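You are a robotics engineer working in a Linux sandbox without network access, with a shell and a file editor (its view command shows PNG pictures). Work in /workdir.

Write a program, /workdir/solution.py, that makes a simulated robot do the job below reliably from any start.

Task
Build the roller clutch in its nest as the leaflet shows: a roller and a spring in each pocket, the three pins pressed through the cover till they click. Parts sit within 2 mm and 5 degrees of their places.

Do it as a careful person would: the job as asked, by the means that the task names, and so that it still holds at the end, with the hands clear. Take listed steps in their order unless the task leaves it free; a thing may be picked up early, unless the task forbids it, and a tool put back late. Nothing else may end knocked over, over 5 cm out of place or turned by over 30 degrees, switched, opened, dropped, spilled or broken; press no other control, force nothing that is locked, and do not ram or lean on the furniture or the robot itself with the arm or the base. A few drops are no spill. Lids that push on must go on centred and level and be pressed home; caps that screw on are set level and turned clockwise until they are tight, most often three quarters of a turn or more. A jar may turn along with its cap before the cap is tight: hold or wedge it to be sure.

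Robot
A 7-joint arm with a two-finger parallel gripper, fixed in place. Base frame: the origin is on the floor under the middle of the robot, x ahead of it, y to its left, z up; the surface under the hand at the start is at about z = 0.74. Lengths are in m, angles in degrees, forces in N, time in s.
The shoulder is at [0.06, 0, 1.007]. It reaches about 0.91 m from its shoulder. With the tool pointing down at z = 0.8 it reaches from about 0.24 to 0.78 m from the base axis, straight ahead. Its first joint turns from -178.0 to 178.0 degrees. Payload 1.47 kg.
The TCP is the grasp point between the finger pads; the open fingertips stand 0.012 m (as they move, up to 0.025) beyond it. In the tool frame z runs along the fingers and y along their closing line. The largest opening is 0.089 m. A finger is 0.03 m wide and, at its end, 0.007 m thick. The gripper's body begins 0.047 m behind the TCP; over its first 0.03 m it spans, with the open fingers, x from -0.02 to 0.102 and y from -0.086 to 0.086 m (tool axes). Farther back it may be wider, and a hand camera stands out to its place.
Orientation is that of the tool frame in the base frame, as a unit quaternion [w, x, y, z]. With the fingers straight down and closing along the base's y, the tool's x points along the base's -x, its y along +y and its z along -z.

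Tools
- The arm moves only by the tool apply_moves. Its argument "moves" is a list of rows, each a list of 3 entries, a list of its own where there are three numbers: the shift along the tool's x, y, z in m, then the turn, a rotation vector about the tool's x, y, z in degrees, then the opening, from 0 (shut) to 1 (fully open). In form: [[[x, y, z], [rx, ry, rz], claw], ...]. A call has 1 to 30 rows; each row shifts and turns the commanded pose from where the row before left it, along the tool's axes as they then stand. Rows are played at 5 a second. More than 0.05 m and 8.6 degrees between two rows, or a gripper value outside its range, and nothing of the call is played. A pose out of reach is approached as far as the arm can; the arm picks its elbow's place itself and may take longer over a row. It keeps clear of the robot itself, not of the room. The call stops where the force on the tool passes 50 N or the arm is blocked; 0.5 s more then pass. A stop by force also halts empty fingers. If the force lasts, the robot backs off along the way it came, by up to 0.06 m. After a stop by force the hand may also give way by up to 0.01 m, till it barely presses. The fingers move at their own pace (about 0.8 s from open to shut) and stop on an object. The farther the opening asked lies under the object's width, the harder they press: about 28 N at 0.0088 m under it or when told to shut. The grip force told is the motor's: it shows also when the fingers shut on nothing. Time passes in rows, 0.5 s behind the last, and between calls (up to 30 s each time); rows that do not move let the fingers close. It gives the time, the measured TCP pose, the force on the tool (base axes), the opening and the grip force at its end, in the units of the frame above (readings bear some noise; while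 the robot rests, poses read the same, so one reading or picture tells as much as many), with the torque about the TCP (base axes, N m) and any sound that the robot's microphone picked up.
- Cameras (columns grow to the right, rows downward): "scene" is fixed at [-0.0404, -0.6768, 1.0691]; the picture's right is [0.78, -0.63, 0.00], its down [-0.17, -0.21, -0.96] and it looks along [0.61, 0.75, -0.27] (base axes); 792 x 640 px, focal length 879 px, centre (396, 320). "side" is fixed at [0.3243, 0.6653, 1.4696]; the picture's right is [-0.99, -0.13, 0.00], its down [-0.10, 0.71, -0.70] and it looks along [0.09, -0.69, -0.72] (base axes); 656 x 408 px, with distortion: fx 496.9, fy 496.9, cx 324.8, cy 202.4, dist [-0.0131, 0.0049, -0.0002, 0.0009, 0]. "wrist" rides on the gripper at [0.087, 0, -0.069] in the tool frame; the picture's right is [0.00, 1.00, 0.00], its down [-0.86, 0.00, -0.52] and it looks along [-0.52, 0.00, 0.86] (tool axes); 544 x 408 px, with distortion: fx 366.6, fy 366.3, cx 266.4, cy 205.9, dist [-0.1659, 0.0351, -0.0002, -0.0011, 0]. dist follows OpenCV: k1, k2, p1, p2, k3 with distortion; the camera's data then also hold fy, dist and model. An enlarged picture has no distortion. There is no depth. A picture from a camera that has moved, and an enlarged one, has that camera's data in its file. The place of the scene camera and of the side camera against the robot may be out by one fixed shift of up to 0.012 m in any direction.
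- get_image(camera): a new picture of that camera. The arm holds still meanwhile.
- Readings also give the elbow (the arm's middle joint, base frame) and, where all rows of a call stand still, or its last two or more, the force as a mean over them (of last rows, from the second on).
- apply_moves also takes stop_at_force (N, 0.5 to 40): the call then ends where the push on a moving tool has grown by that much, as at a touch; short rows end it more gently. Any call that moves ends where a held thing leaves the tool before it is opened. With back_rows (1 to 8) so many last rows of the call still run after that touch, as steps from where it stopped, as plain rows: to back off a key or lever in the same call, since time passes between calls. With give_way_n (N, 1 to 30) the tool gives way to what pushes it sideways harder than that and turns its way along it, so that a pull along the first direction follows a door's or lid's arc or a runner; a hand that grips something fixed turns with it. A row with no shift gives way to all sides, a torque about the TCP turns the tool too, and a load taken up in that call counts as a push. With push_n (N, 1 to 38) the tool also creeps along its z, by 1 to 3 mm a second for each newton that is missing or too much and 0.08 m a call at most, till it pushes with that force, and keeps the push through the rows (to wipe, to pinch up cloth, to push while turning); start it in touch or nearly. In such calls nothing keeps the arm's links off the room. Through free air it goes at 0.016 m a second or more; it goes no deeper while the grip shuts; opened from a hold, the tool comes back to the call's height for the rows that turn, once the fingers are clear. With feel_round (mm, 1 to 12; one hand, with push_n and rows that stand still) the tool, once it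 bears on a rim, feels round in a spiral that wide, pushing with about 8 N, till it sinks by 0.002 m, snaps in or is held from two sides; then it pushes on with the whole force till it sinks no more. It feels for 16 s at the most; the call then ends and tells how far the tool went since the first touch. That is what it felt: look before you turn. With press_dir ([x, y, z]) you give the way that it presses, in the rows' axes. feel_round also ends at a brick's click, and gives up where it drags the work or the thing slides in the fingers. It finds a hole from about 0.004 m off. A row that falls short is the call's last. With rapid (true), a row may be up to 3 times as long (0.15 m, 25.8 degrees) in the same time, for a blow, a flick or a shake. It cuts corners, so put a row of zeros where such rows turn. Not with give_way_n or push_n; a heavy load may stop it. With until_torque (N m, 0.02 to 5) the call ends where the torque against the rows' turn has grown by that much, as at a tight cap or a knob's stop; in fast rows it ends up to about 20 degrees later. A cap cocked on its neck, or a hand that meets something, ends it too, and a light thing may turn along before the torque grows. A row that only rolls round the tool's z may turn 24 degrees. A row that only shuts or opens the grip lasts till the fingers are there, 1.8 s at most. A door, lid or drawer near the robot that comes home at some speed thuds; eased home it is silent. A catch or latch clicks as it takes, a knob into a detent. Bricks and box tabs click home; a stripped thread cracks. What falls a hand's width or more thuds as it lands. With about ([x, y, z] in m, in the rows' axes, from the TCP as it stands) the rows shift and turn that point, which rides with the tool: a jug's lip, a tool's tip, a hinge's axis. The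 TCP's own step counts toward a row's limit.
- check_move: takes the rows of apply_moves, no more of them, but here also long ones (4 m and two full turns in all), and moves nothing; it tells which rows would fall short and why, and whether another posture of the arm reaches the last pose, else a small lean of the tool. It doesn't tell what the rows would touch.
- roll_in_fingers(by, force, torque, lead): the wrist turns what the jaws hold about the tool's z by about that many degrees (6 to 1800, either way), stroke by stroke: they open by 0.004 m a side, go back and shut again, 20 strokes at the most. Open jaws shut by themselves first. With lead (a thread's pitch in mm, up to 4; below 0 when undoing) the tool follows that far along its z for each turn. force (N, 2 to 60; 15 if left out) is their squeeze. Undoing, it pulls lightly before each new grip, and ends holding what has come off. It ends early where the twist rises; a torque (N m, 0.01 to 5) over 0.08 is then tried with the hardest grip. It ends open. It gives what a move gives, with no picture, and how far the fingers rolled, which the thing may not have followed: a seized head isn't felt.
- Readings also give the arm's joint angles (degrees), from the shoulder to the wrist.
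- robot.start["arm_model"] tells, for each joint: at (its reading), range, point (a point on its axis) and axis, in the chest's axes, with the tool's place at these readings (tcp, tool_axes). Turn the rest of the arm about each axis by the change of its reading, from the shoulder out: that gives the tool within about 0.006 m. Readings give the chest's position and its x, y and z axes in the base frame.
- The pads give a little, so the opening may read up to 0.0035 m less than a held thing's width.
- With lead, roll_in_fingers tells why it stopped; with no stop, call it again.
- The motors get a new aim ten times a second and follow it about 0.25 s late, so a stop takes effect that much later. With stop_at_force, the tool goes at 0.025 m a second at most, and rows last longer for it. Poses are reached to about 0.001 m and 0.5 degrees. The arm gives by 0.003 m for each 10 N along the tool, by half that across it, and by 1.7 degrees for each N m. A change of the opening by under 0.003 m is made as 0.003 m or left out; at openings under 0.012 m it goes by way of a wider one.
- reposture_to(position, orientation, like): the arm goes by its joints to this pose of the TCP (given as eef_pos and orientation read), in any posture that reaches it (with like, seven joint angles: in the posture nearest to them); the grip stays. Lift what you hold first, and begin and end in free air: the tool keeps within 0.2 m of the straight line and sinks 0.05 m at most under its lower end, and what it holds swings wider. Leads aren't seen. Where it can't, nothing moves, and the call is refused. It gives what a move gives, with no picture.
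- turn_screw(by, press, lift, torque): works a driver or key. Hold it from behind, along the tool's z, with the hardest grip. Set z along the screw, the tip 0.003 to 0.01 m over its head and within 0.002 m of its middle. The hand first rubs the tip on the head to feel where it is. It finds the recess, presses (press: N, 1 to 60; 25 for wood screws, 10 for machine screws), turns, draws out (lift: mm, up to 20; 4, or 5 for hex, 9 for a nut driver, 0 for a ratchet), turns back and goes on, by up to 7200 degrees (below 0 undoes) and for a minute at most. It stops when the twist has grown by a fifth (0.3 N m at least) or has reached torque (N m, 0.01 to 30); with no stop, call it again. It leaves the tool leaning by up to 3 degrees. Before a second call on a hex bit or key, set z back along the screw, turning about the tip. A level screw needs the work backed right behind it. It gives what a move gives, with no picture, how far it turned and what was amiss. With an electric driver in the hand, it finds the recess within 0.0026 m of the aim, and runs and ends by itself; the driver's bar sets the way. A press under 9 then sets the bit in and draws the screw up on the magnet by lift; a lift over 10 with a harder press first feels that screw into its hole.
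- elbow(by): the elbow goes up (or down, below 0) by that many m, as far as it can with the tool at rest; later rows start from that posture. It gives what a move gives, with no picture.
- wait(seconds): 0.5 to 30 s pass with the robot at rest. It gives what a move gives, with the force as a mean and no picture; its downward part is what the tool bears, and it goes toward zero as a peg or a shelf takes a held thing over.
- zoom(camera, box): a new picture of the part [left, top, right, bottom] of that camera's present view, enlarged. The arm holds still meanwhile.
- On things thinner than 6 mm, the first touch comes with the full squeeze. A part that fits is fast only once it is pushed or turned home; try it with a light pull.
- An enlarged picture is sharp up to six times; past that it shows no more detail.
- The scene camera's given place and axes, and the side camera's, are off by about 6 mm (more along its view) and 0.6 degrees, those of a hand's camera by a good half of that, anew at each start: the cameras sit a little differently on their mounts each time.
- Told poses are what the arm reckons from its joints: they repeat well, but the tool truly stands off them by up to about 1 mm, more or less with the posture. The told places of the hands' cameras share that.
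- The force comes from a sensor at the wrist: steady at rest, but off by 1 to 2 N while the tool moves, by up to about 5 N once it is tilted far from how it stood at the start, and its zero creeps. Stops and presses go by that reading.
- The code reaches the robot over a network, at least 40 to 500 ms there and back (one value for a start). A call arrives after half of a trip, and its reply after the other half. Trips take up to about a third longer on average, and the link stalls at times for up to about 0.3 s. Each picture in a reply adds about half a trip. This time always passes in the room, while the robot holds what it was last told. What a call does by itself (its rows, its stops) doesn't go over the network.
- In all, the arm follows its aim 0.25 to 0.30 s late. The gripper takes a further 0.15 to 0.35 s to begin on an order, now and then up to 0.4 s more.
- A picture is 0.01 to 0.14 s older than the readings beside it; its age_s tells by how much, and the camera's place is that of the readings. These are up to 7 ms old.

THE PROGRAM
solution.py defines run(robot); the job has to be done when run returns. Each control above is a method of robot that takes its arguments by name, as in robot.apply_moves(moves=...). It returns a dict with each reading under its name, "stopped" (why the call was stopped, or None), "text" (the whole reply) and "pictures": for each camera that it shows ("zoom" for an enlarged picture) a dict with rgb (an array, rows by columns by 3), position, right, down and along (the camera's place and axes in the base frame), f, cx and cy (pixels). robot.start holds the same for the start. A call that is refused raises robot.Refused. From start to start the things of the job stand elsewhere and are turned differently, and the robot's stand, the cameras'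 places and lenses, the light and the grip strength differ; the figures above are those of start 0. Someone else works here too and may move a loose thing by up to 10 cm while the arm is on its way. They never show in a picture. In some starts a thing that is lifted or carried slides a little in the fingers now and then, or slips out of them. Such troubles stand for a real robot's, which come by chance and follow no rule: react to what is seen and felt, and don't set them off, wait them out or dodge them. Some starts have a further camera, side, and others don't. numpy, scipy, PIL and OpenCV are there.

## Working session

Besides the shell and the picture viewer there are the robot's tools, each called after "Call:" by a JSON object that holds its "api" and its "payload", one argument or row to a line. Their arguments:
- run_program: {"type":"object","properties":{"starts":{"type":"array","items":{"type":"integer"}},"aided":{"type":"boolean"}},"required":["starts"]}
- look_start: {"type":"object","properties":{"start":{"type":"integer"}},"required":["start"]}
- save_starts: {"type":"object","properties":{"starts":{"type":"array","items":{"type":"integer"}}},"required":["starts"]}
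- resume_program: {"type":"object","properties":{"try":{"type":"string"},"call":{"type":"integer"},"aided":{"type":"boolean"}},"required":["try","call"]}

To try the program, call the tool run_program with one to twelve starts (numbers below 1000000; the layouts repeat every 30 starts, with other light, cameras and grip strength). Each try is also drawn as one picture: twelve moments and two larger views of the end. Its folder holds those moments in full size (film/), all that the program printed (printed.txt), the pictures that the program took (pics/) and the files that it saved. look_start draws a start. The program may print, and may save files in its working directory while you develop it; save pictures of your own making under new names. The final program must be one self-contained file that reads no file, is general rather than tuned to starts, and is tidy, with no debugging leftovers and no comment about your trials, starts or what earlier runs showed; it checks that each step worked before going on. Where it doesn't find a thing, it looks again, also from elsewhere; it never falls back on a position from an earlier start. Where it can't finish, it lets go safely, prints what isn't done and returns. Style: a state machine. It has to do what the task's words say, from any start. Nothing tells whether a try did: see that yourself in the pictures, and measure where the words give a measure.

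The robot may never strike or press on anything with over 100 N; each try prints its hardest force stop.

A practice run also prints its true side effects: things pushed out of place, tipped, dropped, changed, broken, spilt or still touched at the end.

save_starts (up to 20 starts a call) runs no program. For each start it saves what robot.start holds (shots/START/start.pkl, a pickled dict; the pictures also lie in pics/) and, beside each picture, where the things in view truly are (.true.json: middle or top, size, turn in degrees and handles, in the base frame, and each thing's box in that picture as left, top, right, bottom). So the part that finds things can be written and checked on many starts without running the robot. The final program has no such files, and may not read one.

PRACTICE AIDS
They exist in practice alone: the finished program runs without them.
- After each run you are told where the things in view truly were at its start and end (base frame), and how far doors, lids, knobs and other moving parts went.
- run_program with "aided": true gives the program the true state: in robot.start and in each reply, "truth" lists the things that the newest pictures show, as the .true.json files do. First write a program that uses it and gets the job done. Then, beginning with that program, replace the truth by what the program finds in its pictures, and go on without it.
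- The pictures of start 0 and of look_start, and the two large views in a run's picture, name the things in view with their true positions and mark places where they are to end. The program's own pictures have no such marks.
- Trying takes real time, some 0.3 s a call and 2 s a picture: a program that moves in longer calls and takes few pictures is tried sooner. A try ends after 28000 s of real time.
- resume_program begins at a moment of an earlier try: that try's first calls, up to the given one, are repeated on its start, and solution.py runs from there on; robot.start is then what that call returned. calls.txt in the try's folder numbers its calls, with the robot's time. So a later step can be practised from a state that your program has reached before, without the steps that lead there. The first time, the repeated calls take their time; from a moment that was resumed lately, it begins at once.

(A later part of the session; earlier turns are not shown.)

```bash
cd /workdir && cat src/a_head.py src/e_find.py
```

```text
"""Builds the roller clutch in its nest: ring, race, six rollers, six springs, cover, three pins.

Everything is found with the wrist camera, by laying edge models of the parts over its pictures.
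Lengths are in mm and angles in degrees; z is counted from the bench top.
"""
from copy import copy
from dataclasses import dataclass
from functools import lru_cache
from itertools import product

import cv2
import numpy as np
from scipy import ndimage
from scipy.optimize import least_squares
from scipy.spatial.transform import Rotation

ROUGH_BENCH = np.array([0.0, 0.0, 740.0])
SHOULDER = np.array([60.0, 0.0, 267.0])
UP = np.array([0.0, 0.0, 1.0])


# ---------------------------------------------------------------- geometry

def vec(*values):
    return np.array(values, float)


def turn(x=0.0, y=0.0, z=0.0):
    """Rotation matrix of a rotation vector."""
    return cv2.Rodrigues(np.radians(vec(x, y, z)))[0]


def wrap(angle, period=360.0):
    return (angle + period / 2) % period - period / 2


def heading(v):
    return np.degrees(np.arctan2(v[1], v[0]))


def toward(angle):
    return vec(np.cos(np.radians(angle)), np.sin(np.radians(angle)), 0)


def apart(a, b):
    """Distance in the plane of the bench."""
    return np.hypot(a[0] - b[0], a[1] - b[1])


class Pose:
    """A rigid placement; `a @ b` chains two of them and `a(points)` maps points."""

    def __init__(self, p=(0, 0, 0), axes=np.eye(3)):
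        self.p, self.axes = np.array(p, float), axes

    def __call__(self, points):
        return np.asarray(points, float) @ self.axes.T + self.p

    def __matmul__(self, other):
        return Pose(self(other.p), self.axes @ other.axes)

    def inverse(self):
        return Pose(-self.p @ self.axes, self.axes.T)

    def shifted(self, by):
        return Pose(self.p + by, self.axes)

    @property
    def yaw(self):
        return heading(self.axes[:, 0])

    @property
    def tilt(self):
        return np.degrees(np.arccos(np.clip(self.axes[2, 2], -1, 1)))


def tool_pose(p, yaw, pitch=0.0, roll=0.0):
    """Fingers down, camera side toward `yaw`; a positive pitch swings the fingertips that way."""
    return Pose(p, turn(z=yaw) @ turn(y=-pitch) @ turn(x=180 + roll))


def tool_angles(pose):
    """Yaw, pitch and roll as `tool_pose` takes them."""
    axes = pose.axes
    return pose.yaw, np.degrees(np.arcsin(axes[2, 0])), np.degrees(np.arctan2(-axes[2, 1], -axes[2, 2]))


def bearing(p):
    return heading(p - SHOULDER)


def around_shoulder(radius, angle, z):
    return vec(SHOULDER[0], SHOULDER[1], z) + radius * toward(angle)


# ---------------------------------------------------------------- finding the parts

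SMALL = ("roller", "spring", "pin")
MIRROR = np.diag([1.0, -1.0, 1.0])      # a spring that stands on its other end looks like its mirror image


@dataclass(eq=False)
class Part:
    kind: str
    pose: Pose
    score: float = 0.0

    @property
    def shape(self):
        return SHAPES[self.kind]

    @property
    def middle(self):
        return self.pose(self.shape.middle)

    @property
    def corners(self):
        return self.pose(self.shape.hull)

    @property
    def level(self):
        """The height of its lowest point."""
        return self.corners[:, 2].min()

    @property
    def merit(self):
        """Its score, with an allowance for the likeliest attitude, less a fine for reaching into the bench."""
        return self.score + 0.06 * self.upright + 0.03 * min(self.level + 1.5, 0)

    def spun(self, z, x=0.0, y=0.0):
        """The same part turned about its middle."""
        return Part(self.kind, Pose(self.middle, turn(x, y, z)) @ self.pose.shifted(-self.middle))

    @property
    def upright(self):
        tilt = self.pose.tilt
        tilt = tilt if self.kind in ("pin", "race", "cover") else min(tilt, 180 - tilt)
        return tilt < (8 if self.kind in SMALL else 3)


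def cell_of(points):
    at = np.clip(np.rint((np.asarray(points)[..., :2] - CORNER) / CELL), 0, vec(*CELLS) - 1).astype(int)
    return at[..., 0], at[..., 1]


def from_point(p):
    return np.hypot(GRID[..., 0] - p[0], GRID[..., 1] - p[1])


def level_edges(view, z):
    """A picture's edge pixels laid on a level: places, directions of their normals, and length of each."""
    rows, columns = np.nonzero(view.edge)
    pixels, angle = np.c_[columns, rows].astype(float), view.normal[rows, columns].astype(float)
    points = view.onto_level(pixels, z)
    along = view.onto_level(pixels + np.c_[-np.sin(angle), np.cos(angle)], z) - points
    return points, np.arctan2(along[:, 0], -along[:, 1]), np.linalg.norm(along, axis=1)


def peaks(votes, least, spacing, most):
    found = np.argwhere((votes == ndimage.maximum_filter(votes, int(spacing / CELL))) & (votes > least))
    return [GRID[i, j] for i, j in sorted(found, key=lambda at: -votes[at[0], at[1]])[:most]]


def round_spots(views, rims, where):
    """Places where level circles (radius, height) may have their centre."""
    votes = np.zeros(CELLS)
    for view in views:
        tally = np.zeros(CELLS)
        for radius, z in rims:
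            points, angle, length = level_edges(view, z)
            for side in (-radius, radius):
                centres = points[:, :2] + side * np.c_[np.cos(angle), np.sin(angle)]
                np.add.at(tally, cell_of(centres), length / radius)
        votes = np.maximum(votes, cv2.GaussianBlur(tally, (0, 0), 1.2))
    return peaks(votes * where, 0.08, 30, 6)


def small_spots(views, where):
    """Places where edges of all directions crowd together, as they do round a small part."""
    votes, weights = np.zeros(CELLS), np.full(CELLS, 1e-3)
    for view in views:
        points, angle, length = level_edges(view, 13)
        sums = np.zeros((3, *CELLS))
        for layer, weight in zip(sums, (1, np.cos(2 * angle), np.sin(2 * angle))):
            np.add.at(layer, cell_of(points), length * weight)
            layer[:] = cv2.GaussianBlur(layer, (0, 0), 5 / CELL) / CELL ** 2
        steepness = view.camera.p[2] / np.hypot(view.camera.p[2], from_point(view.camera.p))
        weight = view.laid_flat(True, 13, 12) * steepness ** 6
        votes += weight * (sums[0] - np.hypot(sums[1], sums[2]))
        weights += weight
    return [spot for spot in peaks(votes / weights, 0.07, 14, 600) if where[cell_of(spot)]]


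def attitudes(kind):
    """The ways in which a part of this kind may stand, lean or lie."""
    def spun(axes, period, step):
        return [turn(z=angle) @ axes for angle in range(0, period, step)]

    level, lying = np.eye(3), turn(y=90)
    if kind == "housing":
        return spun(level, 120, 4)
    if kind == "roller":
        return [level] + spun(lying, 180, 20) + spun(turn(y=50), 360, 45)
    if kind == "pin":
        leaning = [axes for tilt in (35, 60, 115, 140) for axes in spun(turn(y=tilt), 360, 30)]
        return [level, turn(y=180)] + spun(turn(y=84), 360, 20) + leaning
    if kind == "spring":
        return [*spun(level, 180, 15), *spun(MIRROR, 180, 15), *spun(lying, 360, 15), *spun(lying @ turn(z=90), 360, 15)]
    leaning = spun(turn(y=10), 360, 60) + spun(turn(y=21), 360, 30) + spun(turn(y=32), 360, 20)
    steep = spun(turn(y=50), 360, 20) + spun(turn(y=70), 360, 20) + spun(lying, 180, 15)
    return [level] + leaning + {"race": [turn(y=180)] + spun(lying, 360, 15), "ring": steep}.get(kind, [])


def resting(kind, axes, spot, level):
    """The pose with that attitude whose middle is over `spot` and whose lowest point is on `level`."""
    shape = SHAPES[kind]
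    p = spot - axes @ shape.middle
    return Pose((p[0], p[1], level - (shape.hull @ axes[2]).min()), axes)


def seeing(views, point, most=4, margin=6):
    """The pictures that show a point, the most central first."""
    shown = [view for view in views if view.shows(view.project(point), margin * view.scale(point))]
    return sorted(shown, key=lambda view: np.abs(view.project(point) / view.size - 0.5).max())[:most]


def colour_at(views, point, bench_hue):
    """Blueness and brightness (as log ratios) of a small patch, against those of the bench."""
    shades = []
    for view in views:
        patch = view.project(point + np.array(list(product((-1.5, 0, 1.5), (-1.5, 0, 1.5), (0,)))))
        shades.append((float(np.median(view.lookup(view.hue, patch)[:, 1])) - bench_hue[1],
                       float(np.median(view.lookup(view.light, patch))) - np.percentile(np.float32(view.light[::8, ::8]), 65)))
    return np.median(shades, axis=0)


def colour_suits(views, part, bench_hue):
    """Springs are blue, pins have a black head, the ring is bronze, and rollers are grey unless they mirror something."""
    point = part.pose({"pin": (0, 0, 20.5), "ring": (-20.5, 0, 8)}.get(part.kind, part.shape.middle))
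    blueness, brightness = colour_at(views, point, bench_hue)
    if part.kind == "roller":
        return any(abs(blue) < 0.3 and bright > -1.1 for blue, bright in (colour_at([view], point, bench_hue) for view in views))
    suits = {"spring": blueness > 0.35, "pin": abs(blueness) < 0.3 and brightness < -0.5, "ring": blueness < -0.3}
    return suits.get(part.kind, True)


def match_holes(views, pose, span=60):
    """The cover turned about its own axis till its holes lie where the pictures show them, and their score."""
    holes = SHAPES["cover holes"]
    turned_poses = [pose @ Pose(axes=turn(z=angle)) for angle in np.arange(-span, span, 1.5)]
    ranked = sorted(turned_poses, key=lambda trial: -slide(views, holes, trial, 0, 1.0)[1])
    found, score = max((fit(views, holes, trial, vec(0.4, 0.4, 0, 0, 0, 10), 1.0, pose.axes) for trial in ranked[:4]),
                       key=lambda trial: trial[1])
    return pose @ Pose(axes=turn(z=(pose.inverse() @ found).yaw)), score


def refitted(views, part, reach):
    """The part drawn onto the pictures' edges; one that is nearly upright is taken to stand level."""
    if not part.upright:
        part = Part(part.kind, *fit(views, part.shape, part.pose, FREE, reach))
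    if part.upright:
        axis = part.pose.axes[:, 2]
        level = part.spun(0, *np.degrees(np.cross(axis, np.sign(axis[2]) * UP)[:2]))
        part = Part(part.kind, *fit(views, part.shape, level.pose, STANDING, reach))
    return part


def polished(views, part):
    """The part refitted from other heights and attitudes nearby, since close rims and highlights catch a model wrongly."""
    for _ in range(3):
        starts = [Part(part.kind, part.pose.shifted(rise * UP)) for rise in (0, -1.5, 1.5, -3.5, 3.5, -6)]
        if not part.upright:
            starts += [part.spun(angle) for angle in (-3, 3, -6, 6, -9, 9, -12, 12)]
            starts += [part.spun(0, *lean) for lean in product((-6, 0, 6), repeat=2)]
            if part.pose.tilt < 15:
                starts.append(Part(part.kind, resting(part.kind, turn(z=part.pose.yaw), part.middle, part.level)))
        trials = [refitted(views, Part(part.kind, slide(views, part.shape, start.pose, 2.5, 0.5)[0]), 0.8) for start in starts]
        before, part = part, max(trials + [part], key=lambda trial: trial.merit)
        if part.merit < before.merit + 0.03:
            break
    return part


def identify(views, kinds, spot, level, reach, bench_hue=None, closely=False):
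    """The part, of one of these kinds, that best explains the pictures near a spot; None if none does."""
    trials = []
    for kind in kinds if views else ():
        stride = 1.5 if reach > 7 or kind not in SMALL else 1.0
        slid = [slide(views, SHAPES[kind], resting(kind, axes, spot, level), reach, stride) for axes in attitudes(kind)]
        ranked = sorted(slid, key=lambda trial: -trial[1] - 0.05 * (trial[0].tilt == 0))[:5 if kind == "spring" else 3]
        for pose, _ in ranked + [slid[0]] * (kind not in SMALL and slid[0] not in ranked):
            part = Part(kind, pose)
            if kind == "cover":
                play = (STANDING if part.upright else FREE) * (1, 1, 2, 1, 1, 0)
                part.pose = match_holes(views, fit(views, part.shape, pose, play, 2.5)[0])[0]
            if kind == "housing" or colour_suits(views, part, bench_hue):
                part = refitted(views, part, 1.6)
                trials.append(polished(views, part) if closely else part)
    return max(trials, key=lambda part: part.merit, default=None)
```

```bash
cd /workdir && cat src/f_map.py src/b_shapes.py
```

```text
def find_large(views, kind, where, bench_hue=None):
    """The best match for the housing, ring, race or cover among the places that `where` allows."""
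    rims = {"housing": [(50, HOUSING_TOP)], "ring": [(23.5, 8), (17.7, 8)],
            "race": [(20.5, 34), (17.4, 34), (23.7, 20)], "cover": [(50, 6), (28, 17), (21.7, 17)]}[kind]
    if kind == "housing":
        searches = [(0, PLATE_TOP, 3)]
    else:
        searches = [(0, 0, 4.5), (16, 0, 12), (PLATE_TOP, PLATE_TOP, 6)]
    best = Part(kind, Pose())
    for raised, level, reach in searches:
        for spot in round_spots(views, [(radius, z + raised) for radius, z in rims], where):
            close = seeing(views, spot + SHAPES[kind].middle, 1 if kind == "housing" else 3)
            part = identify(close, [kind], spot, level, reach, bench_hue) if best.score < 0.47 else None
            best = part if part and part.score > best.score else best
    return best


def reconcile(views, poses):
    """The camera's error on its mount, and the housing's pose, that reconcile these sightings of it."""
    marks = circle(45, HOUSING_TOP, count=6)[:, :3]
    seen = [view.camera.inverse()(pose(marks)) for view, pose in zip(views, poses)]

    def unpack(x):
        return Pose(x[:3], turn(*x[3:6])), Pose(poses[0].p + x[6:9], turn(z=poses[0].yaw + x[9]))

    def misfit(x):
        error, housing = unpack(x)
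        gaps = [x[:3] * 0.1, x[3:6] * (1.5, 1.5, 3)]
        for view, q in zip(views, seen):
            model = (view.told @ error).inverse()(housing(marks))
            gaps.append((model[:, :2] / model[:, 2:] * q[:, 2:] - q[:, :2]).ravel())
        return np.concatenate(gaps)

    return unpack(least_squares(misfit, np.zeros(10), loss="soft_l1", f_scale=0.8).x)


def sight_mount(views, housing):
    """The camera's error on its mount and the housing's pose, from pictures of the housing from all sides."""
    shape, error = SHAPES["housing"], Pose()
    for reach, angles, heights in ((11, (-3, 0, 3), (-8, -4, 0, 4, 8)), (3, (0, 60), (0,))):
        starts = [housing @ Pose(z * UP, turn(z=angle)) for angle, z in product(angles, heights)]
        sightings = []
        for view in views:
            view.camera = view.told @ error
            pose = max((slide([view], shape, start, reach) for start in starts), key=lambda trial: trial[1])[0]
            pose, score = fit([view], shape, fit([view], shape, pose, STANDING, 2.5)[0], STANDING, 1.0)
            sightings += [(view, pose)] * int(score > 0.4)
        sightings = max(([(view, pose) for view, pose in sightings if abs(wrap(pose.yaw - start.yaw)) < 6] for start in starts),
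                        key=len)
        if len(sightings) < len(views) - 2:
            raise Mishap("the housing is not clearly seen")
        error, housing = reconcile(*zip(*sightings))
    return error, housing


# ---------------------------------------------------------------- the map of the bench

def disc(radius):
    size = 2 * int(radius / CELL) + 1
    return cv2.getStructuringElement(cv2.MORPH_ELLIPSE, (size, size))


def grown(mask, by):
    return cv2.dilate(mask.astype(np.uint8), disc(by)) > 0


def shrunk(mask, by):
    return ~grown(~mask, by)


def blocks(mask, side):
    """Those pieces of a mask that squares of this side fit into."""
    size = 2 * int(side / CELL / 2) + 1
    return cv2.morphologyEx(mask.astype(np.uint8), cv2.MORPH_OPEN, np.ones((size, size), np.uint8)) > 0


def find_leaflet(views, housing, half_width):
    """The middle of the leaflet's lower edge, a straight step from the bench to brighter paper; far off if none is seen."""
    seen, step = np.zeros(CELLS, bool), np.zeros(CELLS, bool)
    for view in views:
        light, shown = view.on_map(np.float32(view.light), 0), shrunk(view.laid_flat(True, 0), 8)
        seen |= shown
        sharp, lasting = (np.roll(light, -ahead, 0) - np.roll(light, back, 0) for ahead, back in ((1, 2), (4, 4)))
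        step |= shown & (sharp > 0.2) & (lasting > 0.1)
    votes = np.float32(2 * step - 1) * (seen & (GRID[..., 0] > housing.p[0] + 85))
    trials = [(50, Pose((2000, 0, 0)))]
    for yaw in np.arange(-20, 20, 0.5):
        stroke = np.zeros((111, 221), np.float32)
        reach = np.int32(half_width / CELL * toward(yaw + 90)[1::-1])
        tally = cv2.filter2D(votes, -1, cv2.line(stroke, (110, 55) - reach, (110, 55) + reach, 1))
        trials.append((tally.max(), Pose(GRID.reshape(-1, 3)[tally.argmax()], turn(z=yaw))))
    return max(trials, key=lambda trial: trial[0])[1]


class Bench:
    """Where the bench top is bare, and how high the fixed things on it stand."""
    CONVEYOR_HEIGHT, BEARING_HEIGHT, POST_HEIGHT, GUARD_HEIGHT = 60.0, 30.0, 26.0, 240.0
    POST_CIRCLE, NEST_HALF_SIDE, LEAFLET_HALF_WIDTH, LEAFLET_SLOPE = 64.0, 74.0, 210.0, 1.75

    def __init__(self, housing, views):
        self.housing = housing
        self.hue = np.median(np.float32([view.hue[::8, ::8] for view in views]).reshape(-1, 2), axis=0)
        self.zone = (np.abs(GRID[..., 1] - housing.p[1]) < 530) & (from_point(SHOULDER) < 890) & (GRID[..., 0] > 265)
        half, slope = self.LEAFLET_HALF_WIDTH, self.LEAFLET_SLOPE
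        edge = find_leaflet(views, housing, half)
        behind, beside, _ = np.moveaxis(edge.inverse()(GRID), 2, 0)
        self.leaflet = (np.abs(beside) < half + 6) * (behind > -4) * np.clip(16 + slope * behind, 13, 265)
        self.sheet = edge([(x, y, slope * x) for x in range(8, 150, 10) for y in (-half, 0, half)])
        self.bare, self.wood, self.blue, self.brass, self.yellow = (np.zeros(CELLS, bool) for _ in range(5))
        self.heights = np.zeros(CELLS)

    def learn(self, views):
        """Sorts what the pictures show by hue: bare bench, the trays, the nest's posts and the conveyor's end plate."""
        for view in views:
            view.hide(self.sheet)
            greenness, blueness = cv2.split(cv2.blur(np.float32(view.hue) - self.hue, (5, 5)))
            bare = view.even & (np.abs(greenness) < 0.017) & (np.abs(blueness) < 0.04)
            self.bare |= view.laid_flat(cv2.morphologyEx(np.uint8(bare), cv2.MORPH_OPEN, np.ones((7, 7), np.uint8)) > 0, 0)
            self.wood |= view.laid_flat((blueness < -0.25) & (blueness > -0.8), PLATE_TOP)
            self.blue |= view.laid_flat(blueness > 0.4, PLATE_TOP)
            self.brass |= view.laid_flat(blueness < -0.6, self.POST_HEIGHT)
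            yellow = ndimage.binary_dilation((greenness > 0.22) & (blueness < -0.7), iterations=3)
            self.yellow |= view.laid_flat(yellow, 3) & view.laid_flat(yellow, self.CONVEYOR_HEIGHT - 10)

    def settle(self, parts):
        """Works out the heights, leaving out these large loose parts."""
        for part in parts:
            if part.pose.tilt < 6 and part.level < 5:
                self.bare |= from_point(part.pose.p) < part.shape.radius + 3
        self.bare &= (self.leaflet == 0) & (np.abs(GRID - self.housing.p).max(2) > self.NEST_HALF_SIDE)
        end_plate = ndimage.binary_opening(self.yellow & (GRID[..., 1] > self.housing.p[1]), np.ones((30, 1)))
        conveyor = np.maximum.accumulate(end_plate, axis=1)
        labels = ndimage.label(shrunk(self.bare & ~conveyor, 2))[0]
        bare = grown(labels == np.bincount(labels[labels > 0]).argmax(), 10) & self.bare
        before_plate = np.roll(conveyor, -4, axis=1) & ~conveyor
        taken = blocks(~bare & ~before_plate | conveyor, 30)
        trays = grown(shrunk(grown(self.wood, 8), 20), 22)
        radius = from_point(self.housing.p)
        bearings = grown(shrunk(grown(self.blue & (radius > 110), 24), 44), 30)
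        unknown = blocks(taken & ~trays & ~bearings & (radius > 102), 24)
        behind = unknown & (GRID[..., 0] > self.housing.p[0] + 100)
        depth = CELL * ndimage.distance_transform_edt(behind)
        guard = unknown & (GRID[..., 1] < self.housing.p[1] - 545) & (GRID[..., 0] < 330)
        layers = [(radius < 51, HOUSING_TOP), (grown(self.brass, 2) & (radius < self.POST_CIRCLE), self.POST_HEIGHT),
                  (conveyor, self.CONVEYOR_HEIGHT), (self.leaflet > 0, self.leaflet), (behind, np.minimum(13 + 2 * depth, 240)),
                  (guard, self.GUARD_HEIGHT), (unknown, self.CONVEYOR_HEIGHT), (taken & bearings, self.BEARING_HEIGHT),
                  (taken, PLATE_TOP)]
        self.heights = np.select(*map(list, zip(*layers)))

    def with_parts(self, parts):
        heights = self.heights.astype(np.float32)
        for part in parts:
            corners = part.corners
            footprint = np.zeros(CELLS, np.uint8)
            cv2.fillConvexPoly(footprint, cv2.convexHull(np.int32(np.c_[cell_of(corners)[::-1]])), 1)
            heights = np.maximum(heights, footprint * np.float32(corners[:, 2].max()))
        return heights


def find_on_housing(views, kind, bench, built):
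    """The best match for a part of that kind that has come down on the clutch instead of in its seat."""
    levels = {"pin": (50, 42), "cover": (58, 50, 42), "race": (44, 37, 30), "ring": (44, 37, 29, 21, 13)}.get(kind, (44, 37))

    def astray(part):
        seated = any(other.kind == kind and apart(part.middle, other.middle) < 10
                     and part.level < other.corners[:, 2].max() - 1.5 for other in built)
        return not seated and part.level > min(levels) - 5 and part.middle[2] > {"cover": 55, "race": 45}.get(kind, 0)

    if kind in SMALL:
        spots = [bench.housing.p + 36 * toward(angle) for angle in range(0, 360, 30)]
    else:
        spots = [bench.housing.p + (x, y, 0) for x in (-22, 0, 22) for y in (-22, 0, 22)]
    found = [identify(views, [kind], spot, level, 11, bench.hue) for spot, level in product(spots, levels)]
    return max((part for part in found if part and astray(part)), key=lambda part: part.score, default=Part(kind, Pose()))


def find_on_its_side(views, bench, kind, where):
    """The best match for a ring or race that has rolled away and shows no circle from above."""
    shape, trials, spots = SHAPES[kind], [], []
    for spot in small_spots(views, where & (bench.heights <= PLATE_TOP)):
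        spots += [spot] * all(apart(spot, other) > 18 for other in spots)
    for spot, angle in product(spots, range(0, 360, 20)):
        close = seeing(views, spot + shape.radius * UP, 2)
        trials.append(slide(close, shape, resting(kind, turn(z=angle) @ turn(y=90), spot, 0), 27, 3))
    spots = []
    for pose, _ in sorted(trials, key=lambda trial: -trial[1]):
        spots += [pose(shape.middle)] * all(apart(pose(shape.middle), other) > 15 for other in spots)
    found = [identify(seeing(views, spot, 3), [kind], spot, 0, 4.5, bench.hue) for spot in spots[:6] if where[cell_of(spot)]]
    return max(filter(None, found), key=lambda part: part.score, default=Part(kind, Pose()))


def find_large_parts(views, bench, kinds, doubted):
    """The parts of these kinds that lie about, away from the places in `doubted`."""
    found = []
    for kind in kinds:
        where = grown(shrunk(bench.bare | bench.wood, 8), SHAPES[kind].radius + 22) & bench.zone & (bench.leaflet == 0)
        for place, gap in [(bench.housing.p, 55)] + [(p, 15) for p in doubted] + [(part.middle, 30) for part in found]:
            where &= from_point(place) > gap
        part = find_large(views, kind, where, bench.hue)
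        found += [part] * int(part.score > 0.31)
        if part.score < 0.42 and kind != "cover":
            lying = find_on_its_side(views, bench, kind, where)
            found += [Part(kind, lying.pose, 0.31)] * int(lying.score > max(part.score, 0.31))
    return found


def small_part_at(views, bench, spot):
    """The roller, spring or pin near a spot; things close to a fixture are believed less, as its edges mislead."""
    close = seeing(views, spot + 12 * UP, 3, margin=3)
    if not close:
        return None
    around = np.array([colour_at(close, spot + (x, y, 12), bench.hue) for x, y in product((-10, -5, 0, 5, 10), repeat=2)])
    kinds = ["roller"] + ["spring"] * int(around[:, 0].max() > 0.35) + ["pin"] * int(around[:, 1].min() < -0.5)
    ground = bench.heights[cell_of(spot + circle(11, 0)[:, :3])]
    found = [identify(close, kinds, spot, level, 12, bench.hue) for level in (0, PLATE_TOP) if level in ground]
    found = [part for part in found if part and part.score > 0.2]
    for part in found:
        body = part.pose(np.array(list(product((-4, 0, 4), (-4, 0, 4), (1, 6, 12, 18)))))
        part.score *= min(np.mean([view.lookup(view.hidden, view.project(body)) == 0 for view in close]) + 0.1, 1)
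        under, cramped = (bench.heights[cell_of(part.middle + circle(radius, 0)[:, :3])].max() for radius in (0, 13))
        part.score -= 0.15 * (under > PLATE_TOP)
        if part.kind != "spring":
            part.score += 0.08 - (cramped > 0) * (0.08 + 0.1 * (not part.upright) + 0.1 * (under > 0))
    return max(found, key=lambda part: part.score, default=None)


def find_small_parts(views, bench, larger):
    """All rollers, springs and pins that lie about; a second round finds those that stand close to another."""
    where = bench.zone & grown(bench.heights <= PLATE_TOP, 6)
    for part in larger + [Part("housing", bench.housing)]:
        where &= from_point(part.middle) > part.shape.radius - 2
        for view in views:
            view.hide(part.pose(part.shape.hull * (1.03, 1.03, 1)))
    distinct = []
    for _ in range(2):
        found = [small_part_at(views, bench, spot) for spot in small_spots(views, where)]
        near = np.zeros(CELLS, bool)
        for part in sorted(filter(None, found), key=lambda part: -part.score):
            if all(apart(part.middle, other.middle) > 10.5 for other in distinct):
                distinct.append(part)
                if part.score > 0.3:
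                    near |= from_point(part.middle) < 34
                    for view in views:
                        view.hide(part.middle + 1.25 * (part.corners - part.middle))
        where &= near
    return distinct


# ---------------------------------------------------------------- models of the parts

def circle(radius, z, centre=(0, 0), count=None):
    """Points on a level circle, each followed by its tangent."""
    a = np.linspace(0, 2 * np.pi, count or int(16 + 2 * radius), endpoint=False)
    return np.c_[centre[0] + radius * np.cos(a), centre[1] + radius * np.sin(a), z + 0 * a, -np.sin(a), np.cos(a), 0 * a]


def line(a, b):
    """Points on a straight edge, each followed by its tangent."""
    a, b = vec(*a), vec(*b)
    length = np.linalg.norm(b - a)
    t = np.linspace(0, 1, int(length / 1.5) + 3)[1:-1, None]
    return np.c_[a + t * (b - a), np.tile((b - a) / length, (len(t), 1))]


class Shape:
    """A solid swept round its z axis, with the edges that it shows in a picture."""
    RAY = vec(0.5, 1, 2, 3.5, 5.5, 8, 11, 15, 20, 26, 33, 42)

    def __init__(self, profile, edges, walls=()):
        self.edges, self.walls = np.vstack(edges), walls
        self.radius, self.height = np.max(profile, axis=0)
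        self.middle = vec(0, 0, self.height / 2)
        self.hull = np.vstack([circle(r, z, count=24)[:, :3] for r, z in profile])
        solid = np.zeros((int(self.height * 10) + 5, int(self.radius * 10) + 5), np.uint8)
        cv2.fillPoly(solid, [np.int32(np.array(profile) * 10)], 1)
        solid[0] = 0
        self.solid = cv2.erode(solid, np.ones((5, 5), np.uint8)) > 0

    def radial(self, points):
        return np.hypot(points[..., 0], points[..., 1])

    def outline(self, eye):
        """The edges seen from `eye` (in the part's frame), flanks of round walls included."""
        edges = [self.edges]
        for radius, low, high in self.walls:
            if np.hypot(*eye[:2]) > 2 * radius:
                spread = np.degrees(np.arccos(radius / np.hypot(*eye[:2])))
                for side in (-spread, spread):
                    foot = radius * toward(heading(eye) + side)
                    edges.append(line(foot + low * UP, foot + high * UP))
        edges = np.vstack(edges)
        sight = eye - edges[:, :3]
        sight /= np.linalg.norm(sight, axis=1, keepdims=True)
        probes = edges[:, None, :3] + sight[:, None] * self.RAY[:, None]
        rows = np.clip(probes[..., 2] * 10, 0, self.solid.shape[0] - 1).astype(int)
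        columns = np.clip(self.radial(probes) * 10, 0, self.solid.shape[1] - 1).astype(int)
        end_on = np.abs((sight * edges[:, 3:]).sum(1)) > 0.97
        return edges[~self.solid[rows, columns].any(1) & ~end_on]


class SpringShape(Shape):
    """The folded strip fills a prism whose long faces are slightly slanted."""
    HALF_LENGTH, HALF_WIDTH, SLANT, HEIGHT = 5.36, 3.84, -0.113, 19.0

    def __init__(self, end_only=False):
        a, b, h = self.HALF_LENGTH, self.HALF_WIDTH, self.HEIGHT
        corners = [(x, y + self.SLANT * x) for x, y in ((a, b), (-a, b), (-a, -b), (a, -b))]
        edges = []
        for first, second in zip(corners, corners[1:] + corners[:1]):
            edges.append(line((*first, h), (*second, h)))
            if not end_only:
                edges += [line((*first, 0), (*second, 0)), line((*first, 0), (*first, h))]
        super().__init__([(0, 0), (a, 0), (a, h), (0, h)], edges)
        self.hull = np.array(list(product((-5.25, 5.25), (-4.35, 4.35), (0, h))))

    def radial(self, points):
        across = np.abs(points[..., 1] - self.SLANT * points[..., 0]) * self.HALF_LENGTH / self.HALF_WIDTH
        return np.maximum(np.abs(points[..., 0]), across)


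def turned(profile, rims, walls, more=()):
    return Shape(profile, [circle(*rim) for rim in rims] + list(more), walls)


HOUSING_TOP, POCKET_FLOOR, RING_SEAT, PLATE_TOP, COVER_PLATE = 44.0, 24.0, 16.0, 12.0, 6.0
PIN_CIRCLE, FIRST_HOLE, SPRING_PLACE, POCKET_END = 42.17, -22.05, 11.0, 15.85


def housing_shape():
    pocket = [(25, -7.29), (37.4, -7.29), (38.03, 6.55), (36.97, 16.65), (24.21, 16.65), (24.21, 9)]
    rim = np.vstack([line((*a, HOUSING_TOP), (*b, HOUSING_TOP)) for a, b in zip(pocket, pocket[1:])])
    pockets = [(rim.reshape(-1, 3) @ turn(z=60 * k).T).reshape(-1, 6) for k in range(6)]
    holes = [circle(3.9, HOUSING_TOP, PIN_CIRCLE * toward(FIRST_HOLE + 120 * k)) for k in range(3)]
    profile = [(25, PLATE_TOP), (50, PLATE_TOP), (50, HOUSING_TOP), (25, HOUSING_TOP)]
    return turned(profile, [(49.75, HOUSING_TOP)], [], pockets + holes)


COVER_PROFILE = [(21.3, 0), (50.5, 0), (50.5, 5.4), (50, 6), (47, 6), (47, 5), (37, 5), (37, 6), (28.3, 6), (28.3, 16.3),
                 (27.6, 17), (22, 17), (21.3, 16.3)]
COVER_HOLES = [circle(radius, z, PIN_CIRCLE * toward(angle), count)
               for (radius, z, count), angle in product(((3.35, 5.3, 30), (4.2, 6, 15)), (0, 120, 240))]
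SHAPES = {
    "housing": housing_shape(),
    "ring": turned([(17.5, 0), (24, 0), (24, 7.1), (23.1, 8), (18, 8), (17.5, 7.5)],
                   [(23.1, 8), (18, 8), (24, 7.1), (17.5, 7.5), (24, 0.5)], []),
    "race": turned([(17, 0), (24, 0), (24, 19.4), (23.4, 20), (21, 20), (21, 32.5), (19.5, 34), (17.8, 34), (17, 33.2)],
                   [(19.5, 34), (17.8, 34), (21, 32.5), (17, 33.2), (23.4, 20), (24, 0.5), (23.3, 0), (17.8, 0), (17, 0.7)],
                   [(24, 1, 19), (21, 21, 32)]),
    "cover": turned(COVER_PROFILE, [(50, 6), (27.6, 17), (22, 17)], [], COVER_HOLES),
    "cover holes": turned(COVER_PROFILE, [], [], COVER_HOLES),
    "roller": turned([(0, 0), (5.2, 0), (6, 0.8), (6, 18.2), (5.2, 19), (0, 19)],
                     [(5.2, 19), (6, 18.2), (6, 0.8), (5.2, 0)], [(6, 1, 18)]),
    "spring": SpringShape(),
    "spring end": SpringShape(end_only=True),
    "roller end": turned([(0, 18), (6, 18), (5.2, 19), (0, 19)], [], [], [circle(5.2, 19, count=60)]),
    "pin": turned([(0, 0), (2.4, 0), (3, 0.6), (3, 16), (6, 16), (6, 24), (5, 25), (0, 25)],
                  [(5, 25), (6, 24), (6, 16), (3, 0.6)], [(6, 16, 24), (3, 1, 16)]),
}
```

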